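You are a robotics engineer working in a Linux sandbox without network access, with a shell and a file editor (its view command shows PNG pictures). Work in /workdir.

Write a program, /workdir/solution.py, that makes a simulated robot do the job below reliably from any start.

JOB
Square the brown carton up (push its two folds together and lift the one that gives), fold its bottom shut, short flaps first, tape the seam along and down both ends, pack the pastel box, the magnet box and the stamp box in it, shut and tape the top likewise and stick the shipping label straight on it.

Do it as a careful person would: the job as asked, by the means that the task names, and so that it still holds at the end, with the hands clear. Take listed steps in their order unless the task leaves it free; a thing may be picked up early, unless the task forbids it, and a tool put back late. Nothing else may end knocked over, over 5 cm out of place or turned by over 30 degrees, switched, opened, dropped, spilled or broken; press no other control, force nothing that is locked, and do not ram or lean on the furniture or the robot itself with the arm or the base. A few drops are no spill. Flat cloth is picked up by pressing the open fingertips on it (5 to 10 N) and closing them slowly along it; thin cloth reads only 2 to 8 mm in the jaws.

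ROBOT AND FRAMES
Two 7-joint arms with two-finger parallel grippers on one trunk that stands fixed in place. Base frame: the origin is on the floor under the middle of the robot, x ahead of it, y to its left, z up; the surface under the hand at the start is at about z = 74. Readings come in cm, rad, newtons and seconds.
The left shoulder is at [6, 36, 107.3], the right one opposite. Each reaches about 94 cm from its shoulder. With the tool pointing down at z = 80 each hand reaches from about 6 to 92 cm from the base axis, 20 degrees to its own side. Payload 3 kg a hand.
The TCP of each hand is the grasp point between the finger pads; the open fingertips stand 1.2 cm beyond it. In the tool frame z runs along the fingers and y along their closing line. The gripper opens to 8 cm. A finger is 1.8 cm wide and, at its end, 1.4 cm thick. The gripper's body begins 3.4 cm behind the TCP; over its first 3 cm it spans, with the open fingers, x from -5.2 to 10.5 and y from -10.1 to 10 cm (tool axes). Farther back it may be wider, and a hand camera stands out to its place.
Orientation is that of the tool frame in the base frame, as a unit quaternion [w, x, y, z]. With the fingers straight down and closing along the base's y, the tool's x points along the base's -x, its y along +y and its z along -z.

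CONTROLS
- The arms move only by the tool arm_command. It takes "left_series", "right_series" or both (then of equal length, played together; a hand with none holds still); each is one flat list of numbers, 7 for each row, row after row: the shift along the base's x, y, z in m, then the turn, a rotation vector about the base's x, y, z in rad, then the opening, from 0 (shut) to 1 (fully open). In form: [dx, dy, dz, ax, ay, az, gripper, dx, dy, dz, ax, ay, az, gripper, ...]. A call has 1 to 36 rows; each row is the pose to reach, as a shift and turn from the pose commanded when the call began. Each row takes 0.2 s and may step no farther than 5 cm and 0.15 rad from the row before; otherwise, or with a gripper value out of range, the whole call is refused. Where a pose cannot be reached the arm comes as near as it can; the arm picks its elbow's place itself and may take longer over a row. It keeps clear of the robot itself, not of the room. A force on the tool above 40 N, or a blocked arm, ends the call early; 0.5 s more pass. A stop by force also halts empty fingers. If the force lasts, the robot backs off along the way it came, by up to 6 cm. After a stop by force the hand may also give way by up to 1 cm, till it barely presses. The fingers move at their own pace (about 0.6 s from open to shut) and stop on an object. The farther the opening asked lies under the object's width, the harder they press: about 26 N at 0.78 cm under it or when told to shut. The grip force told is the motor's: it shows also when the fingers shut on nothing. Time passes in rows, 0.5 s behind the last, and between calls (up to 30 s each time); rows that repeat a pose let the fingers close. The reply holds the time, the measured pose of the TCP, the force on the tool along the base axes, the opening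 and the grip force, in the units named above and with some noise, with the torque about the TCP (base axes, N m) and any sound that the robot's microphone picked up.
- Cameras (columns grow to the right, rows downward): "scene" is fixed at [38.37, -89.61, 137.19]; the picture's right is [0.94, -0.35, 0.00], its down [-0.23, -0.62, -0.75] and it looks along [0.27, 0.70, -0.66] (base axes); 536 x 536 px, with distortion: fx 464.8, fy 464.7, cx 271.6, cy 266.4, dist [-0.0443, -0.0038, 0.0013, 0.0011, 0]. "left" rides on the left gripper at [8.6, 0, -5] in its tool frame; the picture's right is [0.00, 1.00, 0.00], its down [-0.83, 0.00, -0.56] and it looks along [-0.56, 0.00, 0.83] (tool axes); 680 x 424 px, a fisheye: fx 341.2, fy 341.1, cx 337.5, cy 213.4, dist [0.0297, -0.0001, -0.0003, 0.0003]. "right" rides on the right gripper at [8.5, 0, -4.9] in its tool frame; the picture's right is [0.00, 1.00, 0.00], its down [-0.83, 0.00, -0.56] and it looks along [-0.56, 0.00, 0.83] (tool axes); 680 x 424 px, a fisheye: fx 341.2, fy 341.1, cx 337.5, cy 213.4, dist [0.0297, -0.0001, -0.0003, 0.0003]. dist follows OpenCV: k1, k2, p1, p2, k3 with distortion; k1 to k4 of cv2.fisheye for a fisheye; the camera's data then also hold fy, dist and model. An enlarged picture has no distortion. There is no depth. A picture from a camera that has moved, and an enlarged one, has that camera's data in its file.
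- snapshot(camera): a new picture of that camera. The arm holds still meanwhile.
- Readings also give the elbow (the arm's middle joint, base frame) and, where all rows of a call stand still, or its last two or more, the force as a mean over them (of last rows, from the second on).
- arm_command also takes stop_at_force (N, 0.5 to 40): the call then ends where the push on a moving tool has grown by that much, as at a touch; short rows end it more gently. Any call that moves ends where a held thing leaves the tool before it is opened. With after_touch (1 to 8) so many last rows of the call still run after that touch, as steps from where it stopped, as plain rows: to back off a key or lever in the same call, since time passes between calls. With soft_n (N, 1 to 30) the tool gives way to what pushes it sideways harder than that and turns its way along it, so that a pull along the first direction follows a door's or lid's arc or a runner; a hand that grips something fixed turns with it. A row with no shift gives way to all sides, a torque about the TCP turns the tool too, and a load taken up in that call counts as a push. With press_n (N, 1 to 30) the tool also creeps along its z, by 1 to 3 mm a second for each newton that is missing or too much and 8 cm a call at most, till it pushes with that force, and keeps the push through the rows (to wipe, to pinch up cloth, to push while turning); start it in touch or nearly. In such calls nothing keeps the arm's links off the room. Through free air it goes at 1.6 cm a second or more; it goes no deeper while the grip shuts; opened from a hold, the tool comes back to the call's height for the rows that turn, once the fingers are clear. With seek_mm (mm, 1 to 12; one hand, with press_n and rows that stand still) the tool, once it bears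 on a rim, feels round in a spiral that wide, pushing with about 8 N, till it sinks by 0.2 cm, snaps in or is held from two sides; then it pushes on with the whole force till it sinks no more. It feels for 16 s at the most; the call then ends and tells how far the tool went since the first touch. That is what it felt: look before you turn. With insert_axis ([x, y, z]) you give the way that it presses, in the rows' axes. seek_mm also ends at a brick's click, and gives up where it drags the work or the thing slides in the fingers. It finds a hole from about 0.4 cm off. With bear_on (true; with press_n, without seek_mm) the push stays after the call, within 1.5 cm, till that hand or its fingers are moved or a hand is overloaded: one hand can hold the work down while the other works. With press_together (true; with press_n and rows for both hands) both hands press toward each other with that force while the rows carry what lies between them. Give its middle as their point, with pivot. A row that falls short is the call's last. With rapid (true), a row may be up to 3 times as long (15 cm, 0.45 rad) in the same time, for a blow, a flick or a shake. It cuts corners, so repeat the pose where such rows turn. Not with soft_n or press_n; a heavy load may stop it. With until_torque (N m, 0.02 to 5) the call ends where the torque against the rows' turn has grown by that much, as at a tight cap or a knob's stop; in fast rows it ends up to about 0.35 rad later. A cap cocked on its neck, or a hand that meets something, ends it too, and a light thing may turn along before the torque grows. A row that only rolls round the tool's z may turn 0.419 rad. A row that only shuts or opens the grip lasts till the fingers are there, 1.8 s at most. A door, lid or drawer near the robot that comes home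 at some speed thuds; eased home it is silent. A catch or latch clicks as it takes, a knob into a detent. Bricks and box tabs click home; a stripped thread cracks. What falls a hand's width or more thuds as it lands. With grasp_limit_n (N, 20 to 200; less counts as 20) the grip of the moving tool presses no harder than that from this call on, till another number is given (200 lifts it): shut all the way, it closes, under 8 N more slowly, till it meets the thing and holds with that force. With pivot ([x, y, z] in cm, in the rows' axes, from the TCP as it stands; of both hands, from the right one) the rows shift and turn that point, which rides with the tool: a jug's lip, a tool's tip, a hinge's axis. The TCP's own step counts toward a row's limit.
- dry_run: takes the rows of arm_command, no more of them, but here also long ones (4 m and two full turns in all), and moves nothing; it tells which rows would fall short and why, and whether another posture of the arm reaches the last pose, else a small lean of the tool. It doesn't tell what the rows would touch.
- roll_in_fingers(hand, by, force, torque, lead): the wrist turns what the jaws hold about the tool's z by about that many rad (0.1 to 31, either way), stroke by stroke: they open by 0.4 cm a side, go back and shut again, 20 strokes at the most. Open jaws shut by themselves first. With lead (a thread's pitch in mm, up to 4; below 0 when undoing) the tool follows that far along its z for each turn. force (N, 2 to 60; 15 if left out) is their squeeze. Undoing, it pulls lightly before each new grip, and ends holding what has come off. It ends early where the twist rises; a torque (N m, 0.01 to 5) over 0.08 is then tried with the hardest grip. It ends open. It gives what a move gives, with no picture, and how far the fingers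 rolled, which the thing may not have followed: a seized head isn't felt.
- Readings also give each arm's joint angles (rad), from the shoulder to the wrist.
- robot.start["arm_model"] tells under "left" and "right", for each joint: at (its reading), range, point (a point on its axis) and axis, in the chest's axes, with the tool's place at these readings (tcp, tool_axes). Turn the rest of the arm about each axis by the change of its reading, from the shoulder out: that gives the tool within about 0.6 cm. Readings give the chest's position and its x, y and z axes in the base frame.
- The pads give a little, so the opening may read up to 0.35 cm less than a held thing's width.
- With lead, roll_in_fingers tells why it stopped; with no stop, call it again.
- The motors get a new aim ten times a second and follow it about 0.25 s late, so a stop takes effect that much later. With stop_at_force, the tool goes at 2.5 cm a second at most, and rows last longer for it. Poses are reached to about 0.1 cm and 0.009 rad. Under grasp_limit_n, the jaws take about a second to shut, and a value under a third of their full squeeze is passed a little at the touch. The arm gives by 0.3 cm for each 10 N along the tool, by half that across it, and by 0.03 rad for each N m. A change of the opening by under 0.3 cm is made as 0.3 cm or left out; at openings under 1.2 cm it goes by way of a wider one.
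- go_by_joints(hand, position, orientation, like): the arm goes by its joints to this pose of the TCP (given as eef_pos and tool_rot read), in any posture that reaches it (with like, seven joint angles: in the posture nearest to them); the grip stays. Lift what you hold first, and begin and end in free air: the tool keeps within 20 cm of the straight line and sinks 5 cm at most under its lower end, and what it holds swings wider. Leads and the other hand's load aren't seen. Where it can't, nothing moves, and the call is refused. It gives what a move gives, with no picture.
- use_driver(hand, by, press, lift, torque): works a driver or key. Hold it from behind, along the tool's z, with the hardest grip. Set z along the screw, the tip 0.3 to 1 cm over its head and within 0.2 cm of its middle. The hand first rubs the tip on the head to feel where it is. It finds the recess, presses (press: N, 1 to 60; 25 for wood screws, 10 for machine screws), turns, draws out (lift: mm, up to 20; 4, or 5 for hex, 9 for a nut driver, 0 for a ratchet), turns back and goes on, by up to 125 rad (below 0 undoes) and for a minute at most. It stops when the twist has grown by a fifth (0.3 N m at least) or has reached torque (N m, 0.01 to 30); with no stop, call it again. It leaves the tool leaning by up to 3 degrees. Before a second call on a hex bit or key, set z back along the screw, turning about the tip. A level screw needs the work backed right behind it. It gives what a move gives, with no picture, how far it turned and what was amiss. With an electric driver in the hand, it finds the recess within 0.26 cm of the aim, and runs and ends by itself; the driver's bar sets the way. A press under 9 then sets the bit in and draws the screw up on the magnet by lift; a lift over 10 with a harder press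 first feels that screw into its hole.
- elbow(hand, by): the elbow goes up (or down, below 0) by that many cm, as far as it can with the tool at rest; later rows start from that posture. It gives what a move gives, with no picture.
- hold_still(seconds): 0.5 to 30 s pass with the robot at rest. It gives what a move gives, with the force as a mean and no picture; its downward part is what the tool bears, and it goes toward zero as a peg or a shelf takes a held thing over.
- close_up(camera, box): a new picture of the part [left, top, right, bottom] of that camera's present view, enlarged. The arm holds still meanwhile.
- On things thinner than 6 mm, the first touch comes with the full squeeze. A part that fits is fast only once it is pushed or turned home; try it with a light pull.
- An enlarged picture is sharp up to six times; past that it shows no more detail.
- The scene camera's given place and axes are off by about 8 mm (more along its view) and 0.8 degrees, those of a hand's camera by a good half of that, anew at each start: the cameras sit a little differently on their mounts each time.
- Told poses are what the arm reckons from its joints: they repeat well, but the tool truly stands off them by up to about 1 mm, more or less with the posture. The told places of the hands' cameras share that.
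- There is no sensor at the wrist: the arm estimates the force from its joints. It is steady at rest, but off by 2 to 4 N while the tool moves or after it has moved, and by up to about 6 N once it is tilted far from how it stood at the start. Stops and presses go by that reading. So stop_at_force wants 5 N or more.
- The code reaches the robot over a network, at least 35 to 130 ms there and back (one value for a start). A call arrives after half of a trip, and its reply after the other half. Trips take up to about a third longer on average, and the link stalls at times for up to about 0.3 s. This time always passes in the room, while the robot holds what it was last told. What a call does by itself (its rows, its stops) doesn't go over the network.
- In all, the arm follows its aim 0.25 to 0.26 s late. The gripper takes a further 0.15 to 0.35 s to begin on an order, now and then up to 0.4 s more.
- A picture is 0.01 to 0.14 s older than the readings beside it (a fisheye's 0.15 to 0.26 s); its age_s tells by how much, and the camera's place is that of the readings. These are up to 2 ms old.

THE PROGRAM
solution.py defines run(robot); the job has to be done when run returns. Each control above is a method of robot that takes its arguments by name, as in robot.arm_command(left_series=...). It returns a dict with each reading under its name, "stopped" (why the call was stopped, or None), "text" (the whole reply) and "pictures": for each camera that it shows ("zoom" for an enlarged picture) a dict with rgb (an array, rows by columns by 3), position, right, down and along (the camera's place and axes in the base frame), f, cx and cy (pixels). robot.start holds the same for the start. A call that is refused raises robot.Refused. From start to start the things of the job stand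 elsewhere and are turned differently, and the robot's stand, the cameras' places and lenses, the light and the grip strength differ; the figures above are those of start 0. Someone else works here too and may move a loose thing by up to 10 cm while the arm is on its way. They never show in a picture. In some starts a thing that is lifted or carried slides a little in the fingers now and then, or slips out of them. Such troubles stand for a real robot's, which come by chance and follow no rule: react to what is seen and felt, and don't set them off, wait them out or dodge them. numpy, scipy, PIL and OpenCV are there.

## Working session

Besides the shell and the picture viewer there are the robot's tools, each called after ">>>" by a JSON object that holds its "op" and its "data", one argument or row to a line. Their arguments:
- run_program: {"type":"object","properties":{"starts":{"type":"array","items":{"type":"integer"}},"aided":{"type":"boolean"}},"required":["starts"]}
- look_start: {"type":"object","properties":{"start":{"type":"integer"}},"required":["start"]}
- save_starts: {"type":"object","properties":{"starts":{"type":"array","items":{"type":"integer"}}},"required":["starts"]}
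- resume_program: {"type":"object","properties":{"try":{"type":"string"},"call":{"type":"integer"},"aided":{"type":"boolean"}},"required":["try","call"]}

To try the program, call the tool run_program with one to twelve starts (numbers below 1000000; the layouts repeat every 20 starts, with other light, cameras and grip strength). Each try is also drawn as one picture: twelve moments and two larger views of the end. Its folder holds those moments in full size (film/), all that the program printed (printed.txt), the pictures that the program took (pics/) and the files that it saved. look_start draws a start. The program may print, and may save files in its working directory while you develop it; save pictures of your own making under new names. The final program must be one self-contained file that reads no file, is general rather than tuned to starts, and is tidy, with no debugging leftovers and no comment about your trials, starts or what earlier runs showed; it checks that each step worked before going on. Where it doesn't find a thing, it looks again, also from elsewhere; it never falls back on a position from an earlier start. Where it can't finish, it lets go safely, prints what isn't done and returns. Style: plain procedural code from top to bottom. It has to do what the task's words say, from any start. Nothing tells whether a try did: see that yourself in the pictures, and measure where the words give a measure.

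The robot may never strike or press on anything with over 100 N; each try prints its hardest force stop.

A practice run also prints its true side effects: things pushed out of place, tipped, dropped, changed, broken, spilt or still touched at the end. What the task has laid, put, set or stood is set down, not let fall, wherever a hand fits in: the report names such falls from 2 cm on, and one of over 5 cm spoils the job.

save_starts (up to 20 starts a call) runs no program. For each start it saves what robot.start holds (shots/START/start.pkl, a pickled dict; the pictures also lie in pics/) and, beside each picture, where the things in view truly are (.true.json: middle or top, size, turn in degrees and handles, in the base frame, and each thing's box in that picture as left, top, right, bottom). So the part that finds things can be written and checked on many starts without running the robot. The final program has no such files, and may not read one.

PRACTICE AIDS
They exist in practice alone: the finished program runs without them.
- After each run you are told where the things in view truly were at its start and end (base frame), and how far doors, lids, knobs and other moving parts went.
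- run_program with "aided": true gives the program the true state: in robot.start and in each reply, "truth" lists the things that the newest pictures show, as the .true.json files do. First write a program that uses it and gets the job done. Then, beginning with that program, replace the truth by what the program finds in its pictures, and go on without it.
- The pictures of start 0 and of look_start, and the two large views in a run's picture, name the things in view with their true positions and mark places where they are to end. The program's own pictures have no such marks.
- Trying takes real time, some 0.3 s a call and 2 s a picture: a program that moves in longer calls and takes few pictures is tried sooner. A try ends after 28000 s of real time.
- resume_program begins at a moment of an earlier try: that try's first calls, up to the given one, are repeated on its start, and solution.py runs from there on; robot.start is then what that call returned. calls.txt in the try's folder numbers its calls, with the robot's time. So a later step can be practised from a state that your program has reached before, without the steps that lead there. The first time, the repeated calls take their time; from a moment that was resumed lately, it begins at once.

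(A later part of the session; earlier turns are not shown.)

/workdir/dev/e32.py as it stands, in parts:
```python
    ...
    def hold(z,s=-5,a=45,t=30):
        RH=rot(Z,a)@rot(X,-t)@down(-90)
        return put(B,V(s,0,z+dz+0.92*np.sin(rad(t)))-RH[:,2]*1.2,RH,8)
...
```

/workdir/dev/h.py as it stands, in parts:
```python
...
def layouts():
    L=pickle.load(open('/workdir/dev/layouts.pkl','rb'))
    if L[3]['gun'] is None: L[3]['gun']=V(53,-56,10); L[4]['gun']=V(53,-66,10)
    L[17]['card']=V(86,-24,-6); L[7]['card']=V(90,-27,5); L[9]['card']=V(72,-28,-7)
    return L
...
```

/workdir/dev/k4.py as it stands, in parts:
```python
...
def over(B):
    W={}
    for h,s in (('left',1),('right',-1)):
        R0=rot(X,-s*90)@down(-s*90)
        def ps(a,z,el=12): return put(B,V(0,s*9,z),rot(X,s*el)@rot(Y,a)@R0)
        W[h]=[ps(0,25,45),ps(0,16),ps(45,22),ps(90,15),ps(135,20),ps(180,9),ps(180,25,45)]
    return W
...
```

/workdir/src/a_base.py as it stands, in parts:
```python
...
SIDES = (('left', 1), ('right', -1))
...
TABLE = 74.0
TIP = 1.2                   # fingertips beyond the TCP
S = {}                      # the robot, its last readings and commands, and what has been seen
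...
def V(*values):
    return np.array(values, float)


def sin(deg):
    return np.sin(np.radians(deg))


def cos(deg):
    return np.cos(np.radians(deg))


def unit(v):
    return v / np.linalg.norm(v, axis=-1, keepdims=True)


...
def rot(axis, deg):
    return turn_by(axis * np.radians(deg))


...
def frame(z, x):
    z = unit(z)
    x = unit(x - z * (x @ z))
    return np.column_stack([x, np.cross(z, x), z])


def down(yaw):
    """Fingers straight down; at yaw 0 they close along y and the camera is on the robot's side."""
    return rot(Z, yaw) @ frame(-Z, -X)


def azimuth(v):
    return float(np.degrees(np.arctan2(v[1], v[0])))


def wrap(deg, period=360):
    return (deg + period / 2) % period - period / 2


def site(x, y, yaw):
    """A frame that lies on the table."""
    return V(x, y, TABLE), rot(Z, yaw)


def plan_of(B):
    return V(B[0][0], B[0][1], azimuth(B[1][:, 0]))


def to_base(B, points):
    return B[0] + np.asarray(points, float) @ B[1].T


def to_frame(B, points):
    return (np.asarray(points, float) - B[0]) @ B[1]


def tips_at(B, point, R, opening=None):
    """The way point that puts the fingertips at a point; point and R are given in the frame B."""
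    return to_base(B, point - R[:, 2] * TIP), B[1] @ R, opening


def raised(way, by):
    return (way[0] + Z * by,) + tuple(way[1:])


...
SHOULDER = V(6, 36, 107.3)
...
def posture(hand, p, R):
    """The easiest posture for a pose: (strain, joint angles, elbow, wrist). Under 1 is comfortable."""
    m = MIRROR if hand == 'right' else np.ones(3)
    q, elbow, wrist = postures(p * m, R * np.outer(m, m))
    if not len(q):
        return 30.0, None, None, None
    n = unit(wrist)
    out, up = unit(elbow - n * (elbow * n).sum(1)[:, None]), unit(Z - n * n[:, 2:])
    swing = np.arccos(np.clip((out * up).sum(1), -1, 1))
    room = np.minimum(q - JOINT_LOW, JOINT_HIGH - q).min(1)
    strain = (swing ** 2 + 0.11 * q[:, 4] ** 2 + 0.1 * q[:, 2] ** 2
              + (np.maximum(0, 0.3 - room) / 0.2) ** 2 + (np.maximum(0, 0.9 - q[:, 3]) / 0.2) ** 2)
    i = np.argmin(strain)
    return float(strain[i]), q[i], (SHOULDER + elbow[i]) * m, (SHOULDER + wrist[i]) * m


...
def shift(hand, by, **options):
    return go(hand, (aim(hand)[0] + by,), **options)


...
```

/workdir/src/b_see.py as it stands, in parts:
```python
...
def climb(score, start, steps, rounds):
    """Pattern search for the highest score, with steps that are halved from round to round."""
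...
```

```bash
cd /workdir; cat > src/d_clear.py <<'E'


# ---------------------------------------------------------------- keeping clear

BODY_BALLS = V(*[(0, y, z, 2.2) for y in np.linspace(-8.2, 8.2, 7) for z in (-5.6, -8.6)], (-3.4, 0, -6.6, 2.2),
               (5.5, 0, -7.5, 1.6), (9.8, 0, -7.1, 2.1), (0, 0, -14, 4.8), (0, 0, -20, 5.4))


def hand_balls(p, R, opening):
    """A hand as balls (x, y, z, radius); the first four are its fingers."""
    fingers = [(0, s * (opening / 2 + out), z, r) for s in (1, -1) for out, z, r in ((0.7, 0.3, 1.0), (1.3, -2, 1.6))]
    balls = np.vstack([fingers, BODY_BALLS])
    return np.column_stack([to_base((p, R), balls[:, :3]), balls[:, 3]])


def arm_balls(elbow, wrist):
    return V(*[(*(wrist + (elbow - wrist) * t), 6.0) for t in (0, 0.2, 0.4, 0.6, 0.8, 1)])


def obstacles(*leave_out):
    """What stands about, as blocks (frame, low corner, high corner)."""
    card, gun, label = (site(*S[name]) for name in ('card', 'gun', 'label'))
    things = {'card': [((card[0], card[1] @ rot(Y, CARD_LEAN)), (0, -21, 0), (8, 21, 31))],
              'trunk': [(site(0, 0, 0), (-12, -30, 20), (11, 30, 48)), (site(0, 0, 0), (-8, -8, -70), (8, 8, 20))],
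              'gun': [(gun, (-15.4, -2.9, 0), (-2, -0.7, 4.5)), (gun, (-3.5, -4.6, 0), (9.2, 6.3, 5.8)),
                      (gun, (9, -6.3, 0), (15.4, 0, 5.8))],
              'label': [(label, (-3.4, -6, 0), (8.6, 6, LABEL_HEIGHT)), (label, (-5.7, -3.8, 7), (0, 3.8, LABEL_HEIGHT))]}
    for name, (place, size) in S['boxes'].items():
        things[name] = [(site(*place), (-size[0] / 2, -size[1] / 2, 0), (size[0] / 2, size[1] / 2, size[2]))]
    return [part for name, parts in things.items() if name not in leave_out for part in parts]


def crowding(balls, blocks, margin):
    """Grows as balls come nearer to blocks than the margin."""
    total = 0.0
    for B, low, high in blocks:
        local = to_frame(B, balls[:, :3])
        out = np.maximum(V(*low) - local, local - V(*high))
        gap = (np.linalg.norm(np.maximum(out, 0), axis=1) + np.minimum(out.max(1), 0) - balls[:, 3]).min()
        total += max(0.0, margin - gap) ** 2
    return total


def burden(ways, blocks, margin=2.0):
    """How awkward way points are: strain of the arms, and nearness to the table, to blocks and to each other."""
    total = 0.0
    for points in zip(*ways.values()):
        arms = []
        for hand, (p, R, opening) in zip(ways, points):
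            strain, _, elbow, wrist = posture(hand, p, R)
            balls = hand_balls(p, R, opening)
            if elbow is not None:
                balls = np.vstack([balls, arm_balls(elbow, wrist)])
            low = (balls[4:, 2] - balls[4:, 3] - TABLE)[balls[4:, 0] + balls[4:, 3] > S['table'][0]].min(initial=9)
            total += max(0.0, strain - 0.7) + crowding(balls, blocks, margin) + max(0.0, 1.5 - low) ** 2
            arms.append(balls[-8:])
        if len(arms) == 2:
            gap = np.linalg.norm(arms[0][:, None, :3] - arms[1][:, :3], axis=2) - arms[0][:, 3:] - arms[1][:, 3]
            total += max(0.0, 4 - gap.min()) ** 2
    return total


def outline_balls(B, half, heights):
    """The upright sides of a block on the table, as small balls."""
    t = np.linspace(-1, 1, 15)[:, None]
    ring = np.vstack([k * V(*a) + t * V(*b) for a, b in (((1, 0), (0, 1)), ((0, 1), (1, 0))) for k in (1, -1)]) * half
    points = np.vstack([np.column_stack([ring, np.full(len(ring), z)]) for z in heights])
    return np.column_stack([to_base(B, points), np.zeros(len(points))])
E
cat > src/e_ways.py <<'E'


# ---------------------------------------------------------------- the hands' ways about the carton
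# A standing carton's frame has x along its long walls. The left hand works on its +y side (s = 1)
# or at its +x end, the right hand (s = -1) opposite. top is the height of the carton once the flaps
# that are uppermost are shut; a flap's angle is 0 upright and 90 shut.

HALF = V(11.36, 7.85)
FLAP = 7.5
BOTTOM_UP, TOP_UP = 17.88, 10.5
FOLDING_YAW, TAPING_YAW, TURNING_YAW = 60, 18, -10
FINGER = 0.92               # half a finger's width


def pair(ways_of):
    return {hand: ways_of(s) for hand, s in SIDES}


def sideways(s, lean):
    """Fingers down, their narrow side toward the carton's middle and leaning so much toward it."""
    return rot(X, -s * lean) @ down(-s * 90)


def fold_ways(F):
    """Squeezes the flat carton's folds, lifts one, opens the carton past square and lays it back."""
    def way(s, lift_a, lift_c, lean_a, lean_c, squeeze, up):
        a = V(0, 22 * cos(lift_a) - 3.5, 22 * sin(lift_a) + 0.35 + up)
        c = V(0, -15 * cos(lift_c) - 3.5, 15 * sin(lift_c) + 0.35 + up)
        skew = (lift_a - lift_c) / 2
        out = V(0, cos(skew), sin(skew)) * 0.35 * sin((lift_a + lift_c) / 2) - unit(a - c) * squeeze
        R = sideways(s, lean_a if s > 0 else lean_c)
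        p = a + out - R @ V(-FINGER, 0, 0.9) if s > 0 else c - out - R @ V(-FINGER, 0, 0.55)
        return to_base(F, np.maximum(p, (-99, -99, TIP + 0.17))), F[1] @ R, 5

    stages = ((0, 0, 0, 0, -1.1, 0), (0, 0, 0, 0, 0.4, 0), (3, 0, 0, 0, 0.6, 0.1), (6, 0, 0, 0, 0.6, 0.15),
              (13, 0, 0, 0, 0.6, 0.15), (18, 6, 0, 0, 0.3, 0.1), (24, 16, 0, 0, 0.2, 0.2), (32, 28, 0, 5, 0.2, 0.2),
              (45, 45, 5, 12, 0.15, 0.2), (54, 54, 9, 16, 0.15, 0.2), (62.5, 62.5, 14, 20, 0.15, 0.2),
              (50, 58, 11, 16, 0.15, 0), (36, 54, 11, 12, 0.15, 0), (22, 54, 13, 10, 0.15, 0),
              (10, 56, 15, 8, 0.15, 0), (2, 58, 15, 8, 0.15, 0.1), (2, 54, 15, 8, -1.5, 0.3))
    return pair(lambda s: [way(s, *stage) for stage in stages])


def pinch_way(B, s, angle, back=0.0, lift=0.0, opening=0):
    """Pinches a long flap of the standing carton, whose walls meet at this angle."""
    R = sideways(s, 30 if s > 0 else 25)
    p = V(s * (8 - 7.5 * cos(angle)), -s * (7.5 * sin(angle) + 0.18), 24.1 + lift)
    R = rot(Z, -90) @ R
    return to_base(B, p - R[:, 2] * back), B[1] @ R, opening


def stand_up_ways(F, angle, B):
    """Takes the lying carton by its upper bottom flap and stands it on its top flaps."""
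    height = 15 * sin(angle) + 0.62
    start = to_base(F, V(-11.45, 15.5 - 15 * cos(angle), height))
    R = F[1] @ frame(V(cos(30), -sin(30), 0), Y)
    end = pinch_way(B, 1, angle + 4, lift=0.1)
    swing = wrap(azimuth(B[1][:, 0]) - 90 - azimuth(F[1][:, 0]))
    ways = [(start - R[:, 2] * 7, R, 5), (start, R, 5), (start, R, 0)]
    for t in np.linspace(1 / 6, 1, 6):
        p = start + (end[0] - start) * t
        p[2] = TABLE + 24.1 * sin(90 * t) + height * cos(90 * t) + 4.5
        ways.append((p, rot(Z, swing * t * t) @ rot(F[1][:, 1], 90 * t) @ R, 0))
    return {'left': ways + [end]}


def short_flap_ways(B, top, splay):
    """One finger of each hand folds a short flap in and on past level, so that it stays down."""
    def ways(s):
        R = rot(Y, s * 10) @ down(-90)
        outside = -2.2 - FLAP * sin(splay)
        path = ((outside, 5.5, 5.4), (-0.2, 5.5, 5.4), (1.7, 5.2, 5.4), (3.4, 4.2, 5.4), (4.3, 2.4, 5.4), (3.0, 0.2, 4),
                (2.7, -1.6, 4), (2.0, -2.8, 4), (1.0, -3.3, 4), (2.6, -2.2, 4), (3.0, 3, 4), (1, 10, 4))
        aside = 2.0 if top == BOTTOM_UP else 0.0
        return [tips_at(B, V(s * (11.15 - inward), aside, top - 0.6 + up) + s * R[:, 1] * reach, R, 8)
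                for inward, up, reach in path]
    return pair(ways)


def flap_way(B, s, hinge, angle, out, lean=30, side=1, gap=0.0):
    """Fingertips against a flap, so far out from its hinge (y, z), from outside (side 1) or inside (-1)."""
    R = sideways(s, lean)
    normal = side * V(0, s * cos(angle), sin(angle))
    point = V(0, s * hinge[0], hinge[1]) + out * V(0, -s * sin(angle), cos(angle))
    return tips_at(B, point + normal * (0.18 + gap + FINGER * abs(R[:, 0] @ normal)), R, 8)


def splay_ways(B, hinge, deepest, lean):
    """Bends two opposite flaps outward."""
    def ways(s):
        def tip(angle, out, tilt, gap):
            return flap_way(B, s, hinge, -angle, out, tilt, -1, gap)
        bend = [tip(a, 5.7, lean * max(0, 1 - a / 90), max(0, lean - a) * 0.03) for a in np.linspace(0, deepest, 9)]
        return [tip(0, 5.9, lean, 2)] + bend + [tip(deepest / 2, 6, 5, 3), tip(0, 13, lean, 0)]
    return pair(ways)


def splay_long_ways(B):
    return splay_ways(B, (7.67, TOP_UP - 0.1), 128, 25)


def splay_short_ways(B):
    return splay_ways((B[0], rot(Z, -90) @ B[1]), (11.17, TOP_UP - 0.6), 38, 8)


def raise_long_ways(B, splays):
    """Takes the splayed long flaps by their edges and folds them in."""
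    def ways(s):
        def edge(angle, gap):
            R = sideways(s, np.interp(angle, (-70, -10), (0, 30)))
            point = V(0, s * (7.67 - FLAP * sin(angle)), TOP_UP - 0.2 + FLAP * cos(angle))
            return to_base(B, point + R[:, 0] * (1.1 + gap) + R[:, 2] * 0.6), B[1] @ R, 8
        start, hinge = -splays[s < 0], (7.67, TOP_UP - 0.2)
        return ([edge(start, 1.8)] + [edge(a, 0) for a in np.linspace(start, -15, 5)]
                + [flap_way(B, s, hinge, a, 5.7 - a / 100) for a in range(0, 91, 15)]
                + [flap_way(B, s, hinge, 45, 5, gap=3), flap_way(B, s, hinge, 0, 13, gap=4)])
    return pair(ways)


def shut_long_ways(B, top, angle):
    """Presses both long flaps shut, beyond the carton's middle."""
    ahead, hinge = (to_base(B, X * 4.5), B[1]), (7.67, top - 0.2)
    return pair(lambda s: [flap_way(ahead, s, hinge, angle - 10, 11, gap=3), flap_way(ahead, s, hinge, angle - 10, 5.5, gap=1)]
                + [flap_way(ahead, s, hinge, a, 5.7 - a / 100) for a in np.linspace(angle, 90, 7)])


def hold_way(B, top, x, y, up, yaw=45, lean=30):
    """The left hand's fingertips on or over the shut flaps."""
    return tips_at(B, V(x, y, top + up + FINGER * sin(lean)), rot(Z, yaw) @ sideways(1, lean), 8)


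def wall_way(B, s, height, lean, gap):
    """The fingers' narrow sides against a long wall."""
    R = sideways(s, lean)
    return tips_at(B, V(0, s * (HALF[1] + gap + FINGER * cos(lean)), height), R, 8)


def tumble_way(B, s, spot, turned, gap, lift=0.0, slant=13):
    """The fingers' ends against a long wall, at a spot (x, z) of the carton that is being turned over."""
    T, slant = rot(Y, turned), slant * cos(turned)
    middle = HALF[0] * abs(sin(turned)) + 8.94 * abs(cos(turned)) + lift
    point = T @ V(spot[0], s * (HALF[1] + gap + 0.75 * abs(sin(slant))), spot[1] - 8.94) + Z * middle
    return tips_at(B, point, T @ sideways(s, 90 - slant), 8)


def tumble_ways(B, turned):
    """A quarter turn end over end."""
    spot = (-4, 15.9 if turned == 0 else 8.9)
    stages = ([(turned, 2.0), (turned, -0.6)] + [(turned + a, -0.6, 1.5) for a in range(0, 91, 10)]
              + [(turned + 90, -0.6, 0.1), (turned + 90, 2.0)])
    return pair(lambda s: [tumble_way(B, s, spot, *stage) for stage in stages])


def box_grip(along, lean=15):
    """Fingers down across a box, leaning along it so that the camera is raised."""
    return frame(along * sin(lean) - Z * cos(lean), along)


def packing_way(B, height):
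    return to_base(B, V(0, -0.3, height)), box_grip(-B[1][:, 1]), 6


GUN_GRIP = V(-4.6, -1.75, 2.9), rot(Y, -16) @ down(0)       # the tool's pose in the gun's frame
ROLLER = V(14.1, -5.0, 2.9)
TAPE_ON = ((16, 8, 5), (14.5, -5, 5), (11.6, -5, 5), (11.6, -0.9, 5), (11.5, 0.6, 5), (10.8, 1, 5), (9, 1, 10), (4, 1, 15))
TAPE_OFF = ((-4, 1, 20), (-10.5, 1, 30), (-11.3, 1.1, 45), (-12, 0.8, 58), (-12.4, 0.8, 62), (-12.9, -0.1, 62),
            (-12.5, -1.5, 58), (-12.5, -4.5, 58))
TAPE_CUT = ((-13.3, -4.5, 58), (-13.8, -4.5, 22), (-18, -3.9, 22), (-18, 12, 22))


def gun_frame(B, top, x, up, swing):
    """The gun with its roller over the seam, pointing down but for a swing toward +x."""
    R = rot(Y, -swing) @ np.column_stack([-Z, X, -Y])
    return to_base(B, V(x, 0, top + up) - R @ ROLLER), B[1] @ R


def gun_way(G, hold=GUN_GRIP):
    return to_base(G, hold[0]), G[1] @ hold[1], 0


def label_grip(dip):
    """The fingers close upright on a level sheet that lies toward +x."""
    return frame(V(cos(dip), 0, -sin(dip)), Y)


def label_way(B, x, up, dip, opening=0):
    return tips_at(B, V(x, 3.3, TOP_UP + up), label_grip(dip), opening)


def home_ways(x, y):
    """Both hands high beside a place, their cameras toward it."""
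    return pair(lambda s: [(V(x - 3, y + s * 21, TABLE + 35), sideways(s, 8), 8)])


# ---------------------------------------------------------------- choosing where to work

def every(ways, picks):
    return {hand: [points[i] for i in picks] for hand, points in ways.items()}


def site_burdens(x, y):
    """How awkward each step would be with the carton standing at a place."""
    B, T, U = (site(x, y, yaw) for yaw in (FOLDING_YAW, TAPING_YAW, TURNING_YAW))
    around, cleared = obstacles(), obstacles(*BOXES)
    costs = {'pinch': burden(pair(lambda s: [pinch_way(B, s, a) for a in (67, 140)]), around),
             'tumble': burden(every(tumble_ways(U, 0), (0, 7, 13)), around) + burden(every(tumble_ways(U, 90), (0, 7, 13)), around),
             'splay': burden(every(splay_long_ways(B), (0, 9)), around) + burden(every(splay_short_ways(B), (0, 9)), around),
             'pack': burden({'left': [packing_way(B, 3)]}, around),
             'raise': burden(every(raise_long_ways(B, (72, 72)), (0, 6)), cleared),
             'label': burden({'left': [label_way(T, -1, 12, 37), label_way(T, -7, 2, 47)]}, cleared)}
    for top, blocks in ((BOTTOM_UP, around), (TOP_UP, cleared)):
        guns = [gun_frame(T, top, *stage) for stage in (TAPE_ON[1], TAPE_OFF[3], TAPE_OFF[-1], TAPE_CUT[2])]
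        roll = V(*[(*to_base(G, V(3.7, 0.85, 2.9)), 5.8) for G in guns])
        costs['short %d' % top] = burden(every(short_flap_ways(B, top, 15), (0, 8)), blocks)
        costs['slide %d' % top] = burden(pair(lambda s: [wall_way(A, s, top - 2.5, 30, 2) for A in (B, U)]), blocks)
        costs['hold %d' % top] = burden({'left': [hold_way(T, top, -5, 0, 0), hold_way(T, top, 2, 6, 0, 0, 45)]}, blocks)
        costs['tape %d' % top] = burden({'right': [gun_way(G) for G in guns]}, blocks[:3] + blocks[6:]) + crowding(roll, blocks[:1], 2.5)
    standing = np.vstack([outline_balls(site(x, y, yaw), HALF, (2,)) for yaw in range(-10, 61, 14)])
    splayed = outline_balls(B, V(11, 15.2), (6.5, 12))
    costs['room'] = 3 * (crowding(standing, around, 3) + crowding(splayed, around, 2) + max(0.0, S['table'][0] + 13.5 - x) ** 2)
    return costs


def choose_site():
    start = (S['table'][0] + S['card'][0]) / 2, S['card'][1] / 2 - 12
    return climb(lambda q: -sum(site_burdens(*q).values()), start, V(4, 4), 3)[0]
E
cd dev; cat >> h.py <<'E'
def use_layout(l):
    S.update(table=l['table'],card=l['card'],gun=l['gun'],label=l['label'],boxes={b:(l[b],BOXES[b][1]) for b in BOXES})
E
cat > p1.py <<'E'
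exec(open('/workdir/dev/h.py').read())
SITES={}
for n,l in layouts().items():
    use_layout(l); t=time.time(); q=choose_site(); c=site_burdens(*q); SITES[n]=q
    print(n,np.round(q,1),f"edge+{q[0]-l['table'][0]:.0f} card-{l['card'][0]-q[0]:.0f} {sum(c.values()):.1f}",{k:round(float(v),1) for k,v in c.items() if v>0.5},f'{time.time()-t:.0f}s')
pickle.dump(SITES,open('sites.pkl','wb'))
E
python3 p1.py
```

```text
0 [ 56.6 -25.8] edge+15 card-31 51.4 {'pinch': 29.8, 'tumble': 3.5, 'label': 2.8, 'room': 15.3} 3s
1 [ 57.  -19.5] edge+18 card-30 0.1 {} 3s
2 [ 58.9 -17.8] edge+11 card-33 14.4 {'pinch': 1.0, 'room': 13.4} 3s
3 [ 53.5 -24. ] edge+23 card-23 5.1 {'tumble': 1.1, 'label': 2.7, 'slide 10': 1.4} 2s
4 [ 52.6 -25.2] edge+20 card-24 15.4 {'tumble': 5.0, 'label': 4.5, 'slide 10': 0.9, 'room': 5.0} 3s
5 [ 55.5 -20. ] edge+27 card-19 2.2 {'tumble': 1.4, 'slide 10': 0.6} 4s
6 [ 53.5 -24.5] edge+26 card-18 4.8 {'tumble': 0.7, 'label': 2.3, 'slide 10': 1.8} 2s
7 [ 56.2 -19.5] edge+14 card-34 1.3 {'tumble': 0.9} 3s
8 [ 55.5 -21.6] edge+13 card-29 4.3 {'tumble': 2.4, 'slide 10': 0.8, 'room': 0.8} 3s
9 [ 54.2 -23. ] edge+28 card-18 8.2 {'tumble': 2.7, 'label': 1.6, 'slide 10': 3.9} 3s
10 [ 59.6 -27.2] edge+22 card-22 61.4 {'pinch': 58.6, 'tumble': 2.5} 2s
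11 [ 51.3 -23.9] edge+24 card-16 57.6 {'pinch': 4.1, 'tumble': 21.5, 'label': 4.3, 'slide 10': 11.2, 'tape 10': 8.1, 'room': 7.5} 3s
12 [ 51.5 -26. ] edge+27 card-17 13.4 {'pinch': 1.0, 'label': 8.7, 'slide 10': 0.7, 'tape 10': 2.8} 2s
13 [ 61.  -14.8] edge+14 card-30 3.0 {'pinch': 2.0, 'room': 0.8} 2s
14 [ 55.1 -23.2] edge+13 card-33 26.3 {'pinch': 1.3, 'tumble': 0.5, 'label': 2.8, 'slide 10': 0.8, 'room': 20.9} 2s
15 [ 57.6 -18.8] edge+26 card-22 2.2 {'tumble': 2.2} 2s
16 [ 52.3 -23. ] edge+25 card-17 16.1 {'pinch': 1.4, 'tumble': 2.1, 'label': 2.3, 'slide 10': 9.0} 2s
17 [ 63.2 -23. ] edge+17 card-23 62.4 {'pinch': 58.6, 'tumble': 2.3, 'room': 1.5} 2s
18 [ 59. -14.] edge+22 card-24 1.8 {'tumble': 1.7} 2s
19 [ 55.4 -22. ] edge+13 card-35 2.4 {'slide 10': 0.9, 'room': 1.2} 4s
```

```bash
cd /workdir; python3 - <<'E'
s=open('src/e_ways.py').read()
a=s.index("def pinch_way"); b=s.index("def short_flap_ways")
s=s[:a]+'''def pinch_way(B, s, angle, back=0.0, lift=0.0, opening=0):
    """Pinches a long flap of the standing carton, whose walls meet at this angle."""
    R = rot(Z, -90) @ sideways(s, 28)
    p = V(s * (8.5 + 7.5 * cos(angle)), s * (7.5 * sin(angle) + 0.18), 24.1 + lift)
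    return to_base(B, p - R[:, 2] * back), B[1] @ R, opening


def stand_up_ways(F, angle, B):
    """Takes the lying carton by its upper bottom flap and stands it on its top flaps."""
    height = 15 * sin(angle) + 0.62
    start = to_base(F, V(-11.45, 15.5 - 15 * cos(angle), height))
    end = to_base(B, V(8 - 7.5 * cos(angle + 4), -7.5 * sin(angle + 4) - 0.18, 24.15))
    R = F[1] @ frame(V(cos(30), -sin(30), 0), Y)
    swing = wrap(plan_of(B)[2] - 90 - plan_of(F)[2])
    ways = [(start - R[:, 2] * 7, R, 5), (start, R, 5), (start, R, 0)]
    for t in np.linspace(1 / 6, 1, 6):
        p = start + (end - start) * t
        p[2] = TABLE + 24.1 * sin(90 * t) + height * cos(90 * t) + 2
        ways.append((p, rot(Z, swing * t) @ rot(F[1][:, 1], 90 * t) @ R, 0))
    return {'left': ways + [(end, ways[-1][1], 0)]}


'''+s[b:]
s=s.replace("FOLDING_YAW, TAPING_YAW, TURNING_YAW = 60, 18, -10\n","")
a=s.index("# ---------------------------------------------------------------- choosing where")
s=s[:a]+'''# ---------------------------------------------------------------- choosing where to work
# Each *_burden tells how awkward a step would be with the carton at a place.

def every(ways, picks):
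    return {hand: [points[i] for i in picks] for hand, points in ways.items()}


def room_burden(B, half=HALF, heights=(2,), overhang=0.0):
    """For the carton itself: near other things, or over the table's edge."""
    balls = outline_balls(B, half, heights)
    return 3 * crowding(balls, obstacles(), 2.5) + 3 * max(0.0, S['table'][0] - overhang - balls[:, 0].min()) ** 2


def walls_burden(B, height, lean):
    return burden(pair(lambda s: [wall_way(B, s, height, lean, 1.5)]), obstacles()) + room_burden(B)


def opening_burden(F):
    return (burden(every(fold_ways(F), (0, 10)), obstacles(), 1.5) + room_burden(F, FLAT, (1,), 4) / 2
            + burden(every(stand_up_ways(F, 62, site(*plan_of(F)[:2], 90)), (0, 2)), obstacles()))


def standing_burden(F, B):
    return (burden(every(stand_up_ways(F, 62, B), (5, -1)), obstacles()) + room_burden(B, V(14, 7.5))
            + burden(pair(lambda s: [pinch_way(B, s, angle) for angle in (67, 138)]), obstacles()))


def folding_burden(B):
    return (burden(pair(lambda s: [pinch_way(B, s, 90)]), obstacles()) + walls_burden(B, *BOTTOM_WALLS)
            + burden(every(short_flap_ways(B, BOTTOM_UP, 0), (0, 8)), obstacles()))


def taping_burden(B, top):
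    guns = [gun_frame(B, top, *stage) for stage in (TAPE_ON[1], TAPE_OFF[3], TAPE_OFF[-1], TAPE_CUT[2])]
    roll = V(*[(*to_base(G, V(3.7, 0.85, 2.9)), 5.8) for G in guns])
    return (burden({'right': [gun_way(G) for G in guns]}, obstacles('gun')) + crowding(roll, obstacles('gun'), 3)
            + burden({'left': [hold_way(B, top, -5, 0, 0), hold_way(B, top, 2, 6, 0, 0, 45)]}, obstacles())
            + walls_burden(B, top - 2.5, 30))


def tumbling_burden(B):
    return (sum(burden(every(tumble_ways(B, turned), (0, 7, 13)), obstacles()) for turned in (0, 90))
            + walls_burden(B, *OPEN_WALLS) + room_burden(B, V(14.5, 7.85), (4,), 3))


def packing_burden(B):
    ways = (every(splay_long_ways(B), (0, 9)), every(splay_short_ways(B), (0, 9)), {'left': [packing_way(B, 3)]},
            every(short_flap_ways(B, TOP_UP, 15), (0, 8)), every(raise_long_ways(B, (72, 72)), (0, 6)))
    return (sum(burden(w, obstacles()) for w in ways) + walls_burden(B, *OPEN_WALLS) + walls_burden(B, *TOP_WALLS)
            + room_burden(B, V(11, 14.5), (7, 12), 9))


def labelling_burden(B):
    return burden({'left': [label_way(B, -1, 12, 37), label_way(B, -7, 2, 47)]}, obstacles()) + walls_burden(B, *TOP_WALLS)


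def best_place(burden_at, start, yaw):
    """The (x, y, yaw) near a start, and near the given yaw, where a step is least awkward."""
    def ease(q):
        return -burden_at(site(*q)) - 0.01 * np.hypot(*(q - start)[:2]) ** 2 - 0.004 * (q[2] - yaw) ** 2
    return climb(ease, V(*start[:2], yaw), V(4, 4, 8), 3)[0]


def slide_path(start, first, second, yaw):
    """Between two flat hands the carton can only be shifted across and turned: shift, turn, shift."""
    middle = to_base(site(*start), Y * first)[:2]
    path = [V(*start), *(V(*middle, a) for a in np.linspace(start[2], yaw, 7))]
    return path + [V(*to_base(site(*path[-1]), Y * second)[:2], yaw)]


def best_slide(burden_at, start, yaw, walls):
    def ease(q):
        path = [site(*p) for p in slide_path(start, *q)]
        return -(burden_at(path[-1]) + sum(walls_burden(B, *walls) for B in path[1::3]) / 2
                 + 0.01 * (q[0] ** 2 + q[1] ** 2) + 0.004 * (q[2] - yaw) ** 2)
    return slide_path(start, *climb(ease, (0, 0, yaw), V(4, 4, 8), 3)[0])
'''
s=s.replace("FINGER = 0.92 ","BOTTOM_WALLS, OPEN_WALLS, TOP_WALLS = (15, 30), (14, 45), (8.5, 28)     # height and lean of sliding hands\nFINGER = 0.92 ")
open('src/e_ways.py','w').write(s)
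E
cd dev; cat > p1.py <<'E'
exec(open('/workdir/dev/h.py').read())
SITES={}
f=lambda q,c:f"({q[0]:.0f},{q[1]:.0f},{q[2]:.0f}){c:.1f}"
for n,l in layouts().items():
    use_layout(l); t=time.time(); s=f'{n:2d} '; R={}
    q=R['flat']=best_place(opening_burden,l['flat'],0); F=site(*q); s+='F'+f(q,opening_burden(F))
    q=R['stand']=best_place(lambda B:standing_burden(F,B),q,80); s+=' U'+f(q,standing_burden(F,site(*q)))
    q=R['fold']=best_place(folding_burden,q,60); s+=' S'+f(q,folding_burden(site(*q)))
    for k,fn,yaw,w in (('T',lambda B:taping_burden(B,BOTTOM_UP),18,BOTTOM_WALLS),('O',tumbling_burden,-10,BOTTOM_WALLS),('P',packing_burden,60,OPEN_WALLS),('t',lambda B:taping_burden(B,TOP_UP),18,TOP_WALLS),('L',labelling_burden,0,TOP_WALLS)):
        if k=='t': S['boxes']={}
        q=R[k]=best_slide(fn,q,yaw,w)[-1]; s+=f' {k}'+f(q,fn(site(*q)))
    print(s,f'{time.time()-t:.0f}s'); SITES[n]=R
pickle.dump(SITES,open('sites.pkl','wb'))
E
python3 p1.py
```

```text
 0 F(61,-35,-2)7.9 U(61,-35,80)29.3 S(61,-34,68)0.0 T(61,-34,18)0.0 O(61,-35,2)0.1 P(58,-29,60)0.0 t(58,-29,18)0.0 L(57,-27,0)0.0 7s
 1 F(68,-20,10)3.0 U(66,-20,88)0.0 S(66,-20,60)0.0 T(64,-19,18)0.0 O(64,-19,-14)0.0 P(63,-18,54)0.0 t(63,-18,18)0.0 L(63,-18,0)0.0 8s
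 2 F(66,-25,4)0.9 U(66,-25,80)29.3 S(66,-21,60)0.0 T(64,-20,18)0.0 O(64,-21,-4)0.0 P(64,-16,52)0.3 t(64,-16,18)0.0 L(64,-16,0)0.0 8s
 3 F(62,-28,0)15.0 U(62,-26,86)0.0 S(62,-26,60)0.0 T(61,-26,18)0.0 O(61,-26,-10)1.7 P(59,-25,52)0.0 t(58,-23,18)0.0 L(58,-23,0)0.0 8s
 4 F(56,-33,-6)17.8 U(56,-30,80)0.0 S(56,-30,60)0.0 T(56,-30,18)0.0 O(57,-34,-12)0.7 P(58,-28,62)0.0 t(56,-27,18)0.0 L(56,-27,0)0.0 9s
 5 F(57,-22,-2)22.1 U(57,-22,80)0.0 S(57,-22,60)0.0 T(57,-22,18)0.0 O(56,-20,-10)1.4 P(56,-19,52)0.0 t(55,-16,22)0.0 L(55,-16,0)0.0 10s
 6 F(49,-21,-8)69.4 U(49,-21,80)0.0 S(52,-21,60)0.0 T(52,-21,22)0.0 O(52,-23,-10)0.0 P(56,-18,52)0.1 t(55,-17,22)0.0 L(55,-17,0)0.0 11s
 7 F(60,-25,0)7.0 U(60,-25,80)0.0 S(60,-25,60)0.0 T(60,-25,18)0.0 O(59,-24,-2)0.0 P(59,-24,52)0.0 t(59,-24,18)0.0 L(59,-24,0)0.0 7s
 8 F(68,-29,4)4.5 U(68,-29,80)29.3 S(64,-26,60)0.0 T(64,-26,18)0.0 O(64,-27,-8)0.4 P(59,-24,52)0.0 t(59,-24,18)0.0 L(59,-24,0)0.0 7s
 9 F(56,-22,0)17.6 U(56,-22,80)0.0 S(56,-22,60)0.0 T(56,-22,18)0.0 O(56,-22,-14)1.4 P(56,-24,48)0.0 t(55,-23,20)0.0 L(55,-23,0)0.0 7s
10 F(61,-34,0)8.9 U(61,-34,80)29.3 S(61,-30,60)0.0 T(61,-30,18)0.0 O(61,-30,-10)1.4 P(58,-29,60)0.0 t(58,-29,18)0.0 L(58,-28,0)0.0 7s
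11 F(53,-19,-2)35.9 U(53,-19,80)0.0 S(52,-20,62)0.0 T(50,-19,26)0.0 O(50,-18,-10)0.0 P(49,-12,52)1.7 t(46,-9,18)33.1 L(46,-9,0)0.0 6s
12 F(54,-29,-4)36.5 U(54,-29,80)0.0 S(54,-29,62)0.0 T(52,-28,18)0.0 O(52,-28,-10)0.0 P(51,-22,44)2.2 t(49,-20,26)0.0 L(48,-19,0)0.0 8s
13 F(74,-19,10)1.2 U(74,-19,80)29.3 S(74,-19,60)87.9 T(66,-14,12)0.0 O(65,-13,-2)0.1 P(62,-15,60)0.0 t(62,-15,18)0.0 L(62,-15,0)0.0 6s
14 F(66,-30,2)2.7 U(66,-30,80)29.3 S(64,-30,66)0.0 T(63,-30,18)0.0 O(63,-31,-2)0.0 P(59,-28,62)0.0 t(59,-28,18)0.0 L(59,-28,0)0.0 6s
15 F(60,-18,2)6.3 U(60,-18,80)0.0 S(60,-18,60)0.0 T(60,-18,18)0.0 O(60,-18,-20)0.2 P(61,-15,60)0.0 t(61,-15,18)0.0 L(61,-15,0)0.0 5s
16 F(56,-25,-2)30.8 U(56,-25,80)0.0 S(55,-25,60)0.0 T(54,-24,18)0.0 O(54,-22,-12)1.3 P(49,-14,52)4.0 t(52,-17,26)0.0 L(52,-17,0)0.0 7s
17 F(63,-33,0)1.6 U(63,-33,80)29.3 S(63,-32,68)0.0 T(62,-31,18)0.0 O(62,-29,-10)0.0 P(59,-28,62)0.0 t(61,-29,18)0.0 L(61,-29,0)0.0 7s
18 F(64,-9,14)2.3 U(65,-1,80)0.0 S(65,2,50)0.0 T(64,3,30)29.4 O(65,4,8)70.2 P(65,1,44)15.0 t(65,1,18)29.3 L(65,1,2)0.0 8s
19 F(64,-29,4)3.9 U(64,-29,80)29.3 S(64,-26,60)0.0 T(64,-26,18)0.0 O(65,-27,0)0.0 P(61,-21,52)0.0 t(61,-21,18)0.0 L(61,-21,0)0.0 5s
```

```bash
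cd /workdir; python3 - <<'E'
s=open('src/a_base.py').read()
s=s.replace("        return 30.0, None, None, None","        return 20 + abs(np.linalg.norm(p * m - 20.7 * R[:, 2] * m - SHOULDER) - 50), None, None, None")
open('src/a_base.py','w').write(s)
s=open('src/d_clear.py').read()
s=s.replace("(site(0, 0, 0), (-12, -30, 20), (11, 30, 48)), (site(0, 0, 0), (-8, -8, -70), (8, 8, 20))","(site(0, 0, 0), (-8, -25, 26), (8, 25, 45)), (site(0, 0, 0), (-3, -3, -70), (3, 3, 26))")
open('src/d_clear.py','w').write(s)
s=open('src/e_ways.py').read()
s=s.replace('''def best_place(''','''def straying(q, start, yaw):
    """A mild wish to stay near the start, near the usual yaw and where both arms reach well."""
    return (0.006 * np.hypot(*(q - start)[:2]) ** 2 + 0.004 * (q[2] - yaw) ** 2
            + 0.012 * np.hypot(q[0] - 57, q[1] + 23) ** 2)


def best_place(''')
s=s.replace('''    def ease(q):
        return -burden_at(site(*q)) - 0.01 * np.hypot(*(q - start)[:2]) ** 2 - 0.004 * (q[2] - yaw) ** 2
    return climb(ease, V(*start[:2], yaw), V(4, 4, 8), 3)[0]''','''    return climb(lambda q: -burden_at(site(*q)) - straying(q, start, yaw), V(*start[:2], yaw), V(4, 4, 8), 3)[0]''')
s=s.replace('''                 + 0.01 * (q[0] ** 2 + q[1] ** 2) + 0.004 * (q[2] - yaw) ** 2)''','''                 + 0.004 * (q[0] ** 2 + q[1] ** 2) + straying(plan_of(path[-1]), start, yaw))''')
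open('src/e_ways.py','w').write(s)
E
cd dev; python3 p1.py
```

```text
 0 F(62,-34,8)1.1 U(59,-29,86)0.0 S(58,-29,60)0.0 T(57,-26,18)0.0 O(57,-25,-2)0.6 P(57,-29,60)0.0 t(56,-26,18)0.0 L(56,-24,0)0.0 6s
 1 F(66,-20,4)3.3 U(60,-22,80)0.0 S(58,-23,60)0.0 T(57,-23,18)0.0 O(56,-20,-10)0.0 P(57,-21,58)0.0 t(57,-22,18)0.0 L(57,-22,0)0.0 6s
 2 F(59,-25,2)0.0 U(57,-23,80)0.0 S(60,-23,60)0.0 T(61,-23,18)0.0 O(61,-23,-10)0.0 P(60,-20,60)0.0 t(62,-21,18)0.0 L(61,-22,0)0.0 7s
 3 F(54,-24,-4)3.6 U(56,-23,80)0.0 S(57,-23,60)0.0 T(57,-23,18)0.0 O(55,-22,0)0.0 P(56,-23,56)0.0 t(56,-23,18)0.0 L(56,-23,0)0.0 7s
 4 F(54,-33,-8)1.1 U(56,-27,80)0.0 S(57,-26,60)0.0 T(56,-25,18)0.0 O(58,-27,-18)1.4 P(57,-25,56)0.0 t(56,-23,18)0.0 L(56,-23,0)0.0 6s
 5 F(53,-21,-4)6.5 U(56,-23,80)0.0 S(57,-23,60)0.0 T(57,-23,18)0.0 O(56,-20,-10)1.4 P(57,-21,58)0.0 t(55,-23,18)0.0 L(55,-22,0)0.0 8s
 6 F(54,-23,-4)1.2 U(56,-23,80)0.0 S(57,-23,60)0.0 T(57,-23,18)0.0 O(57,-23,-8)0.0 P(55,-23,52)0.0 t(55,-23,24)0.0 L(56,-23,0)0.0 7s
 7 F(56,-25,0)0.4 U(57,-24,80)0.0 S(57,-23,60)0.0 T(57,-23,18)0.0 O(57,-23,-6)0.0 P(57,-23,58)0.0 t(57,-23,18)0.0 L(57,-23,0)0.0 6s
 8 F(68,-29,4)4.5 U(60,-25,80)0.0 S(58,-24,60)0.0 T(57,-24,18)0.0 O(58,-27,-14)0.0 P(59,-26,56)0.0 t(57,-24,18)0.0 L(57,-23,0)0.0 7s
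 9 F(54,-24,-2)2.1 U(56,-23,80)0.0 S(57,-23,60)0.0 T(57,-23,18)0.0 O(57,-22,-12)1.4 P(55,-23,52)0.0 t(55,-23,20)0.0 L(55,-23,0)0.0 6s
10 F(60,-34,2)2.5 U(58,-31,90)0.0 S(58,-27,60)0.0 T(57,-25,18)0.0 O(58,-27,-16)1.4 P(58,-27,56)0.0 t(58,-25,18)0.0 L(58,-24,0)0.0 8s
11 F(50,-22,-6)14.0 U(54,-23,80)0.0 S(52,-23,60)0.0 T(51,-23,22)0.0 O(49,-19,-10)0.0 P(49,-19,52)1.5 t(49,-19,30)0.1 L(51,-22,0)0.0 7s
12 F(51,-29,-6)7.0 U(55,-25,80)0.0 S(53,-24,60)0.0 T(53,-24,20)0.0 O(52,-26,-10)0.1 P(52,-26,50)0.5 t(50,-24,26)0.1 L(51,-24,0)0.0 8s
13 F(74,-19,10)1.2 U(63,-21,80)0.0 S(61,-22,60)0.0 T(61,-22,18)0.0 O(61,-20,-10)0.0 P(61,-19,58)0.0 t(62,-20,18)0.0 L(61,-21,0)0.0 9s
14 F(66,-30,2)2.2 U(62,-26,88)0.0 S(59,-24,60)0.0 T(58,-24,18)0.0 O(58,-24,-6)0.6 P(58,-24,56)0.0 t(57,-23,18)0.0 L(57,-23,0)0.0 7s
15 F(58,-19,2)0.9 U(58,-22,80)0.0 S(58,-23,60)0.0 T(58,-23,18)0.0 O(56,-19,4)0.1 P(57,-21,58)0.0 t(57,-22,18)0.0 L(58,-23,0)0.0 8s
16 F(54,-25,0)7.3 U(56,-24,80)0.0 S(55,-24,60)0.0 T(54,-24,18)0.0 O(54,-23,-12)1.4 P(53,-24,52)0.2 t(52,-23,22)0.0 L(53,-24,0)0.0 10s
17 F(59,-31,0)0.0 U(57,-26,80)0.0 S(59,-26,60)0.0 T(60,-24,18)0.0 O(60,-29,-12)0.1 P(59,-26,66)0.0 t(60,-24,18)0.0 L(60,-23,0)0.0 9s
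18 F(55,-18,0)9.6 U(56,-21,80)0.0 S(57,-23,60)0.0 T(57,-23,18)0.0 O(56,-15,-2)0.4 P(58,-18,60)0.0 t(58,-20,18)0.0 L(58,-22,0)0.0 7s
19 F(62,-27,4)1.0 U(59,-25,80)0.0 S(58,-24,60)0.0 T(57,-23,18)0.0 O(57,-23,-10)0.0 P(57,-23,58)0.0 t(57,-23,18)0.0 L(57,-23,0)0.0 9s
```

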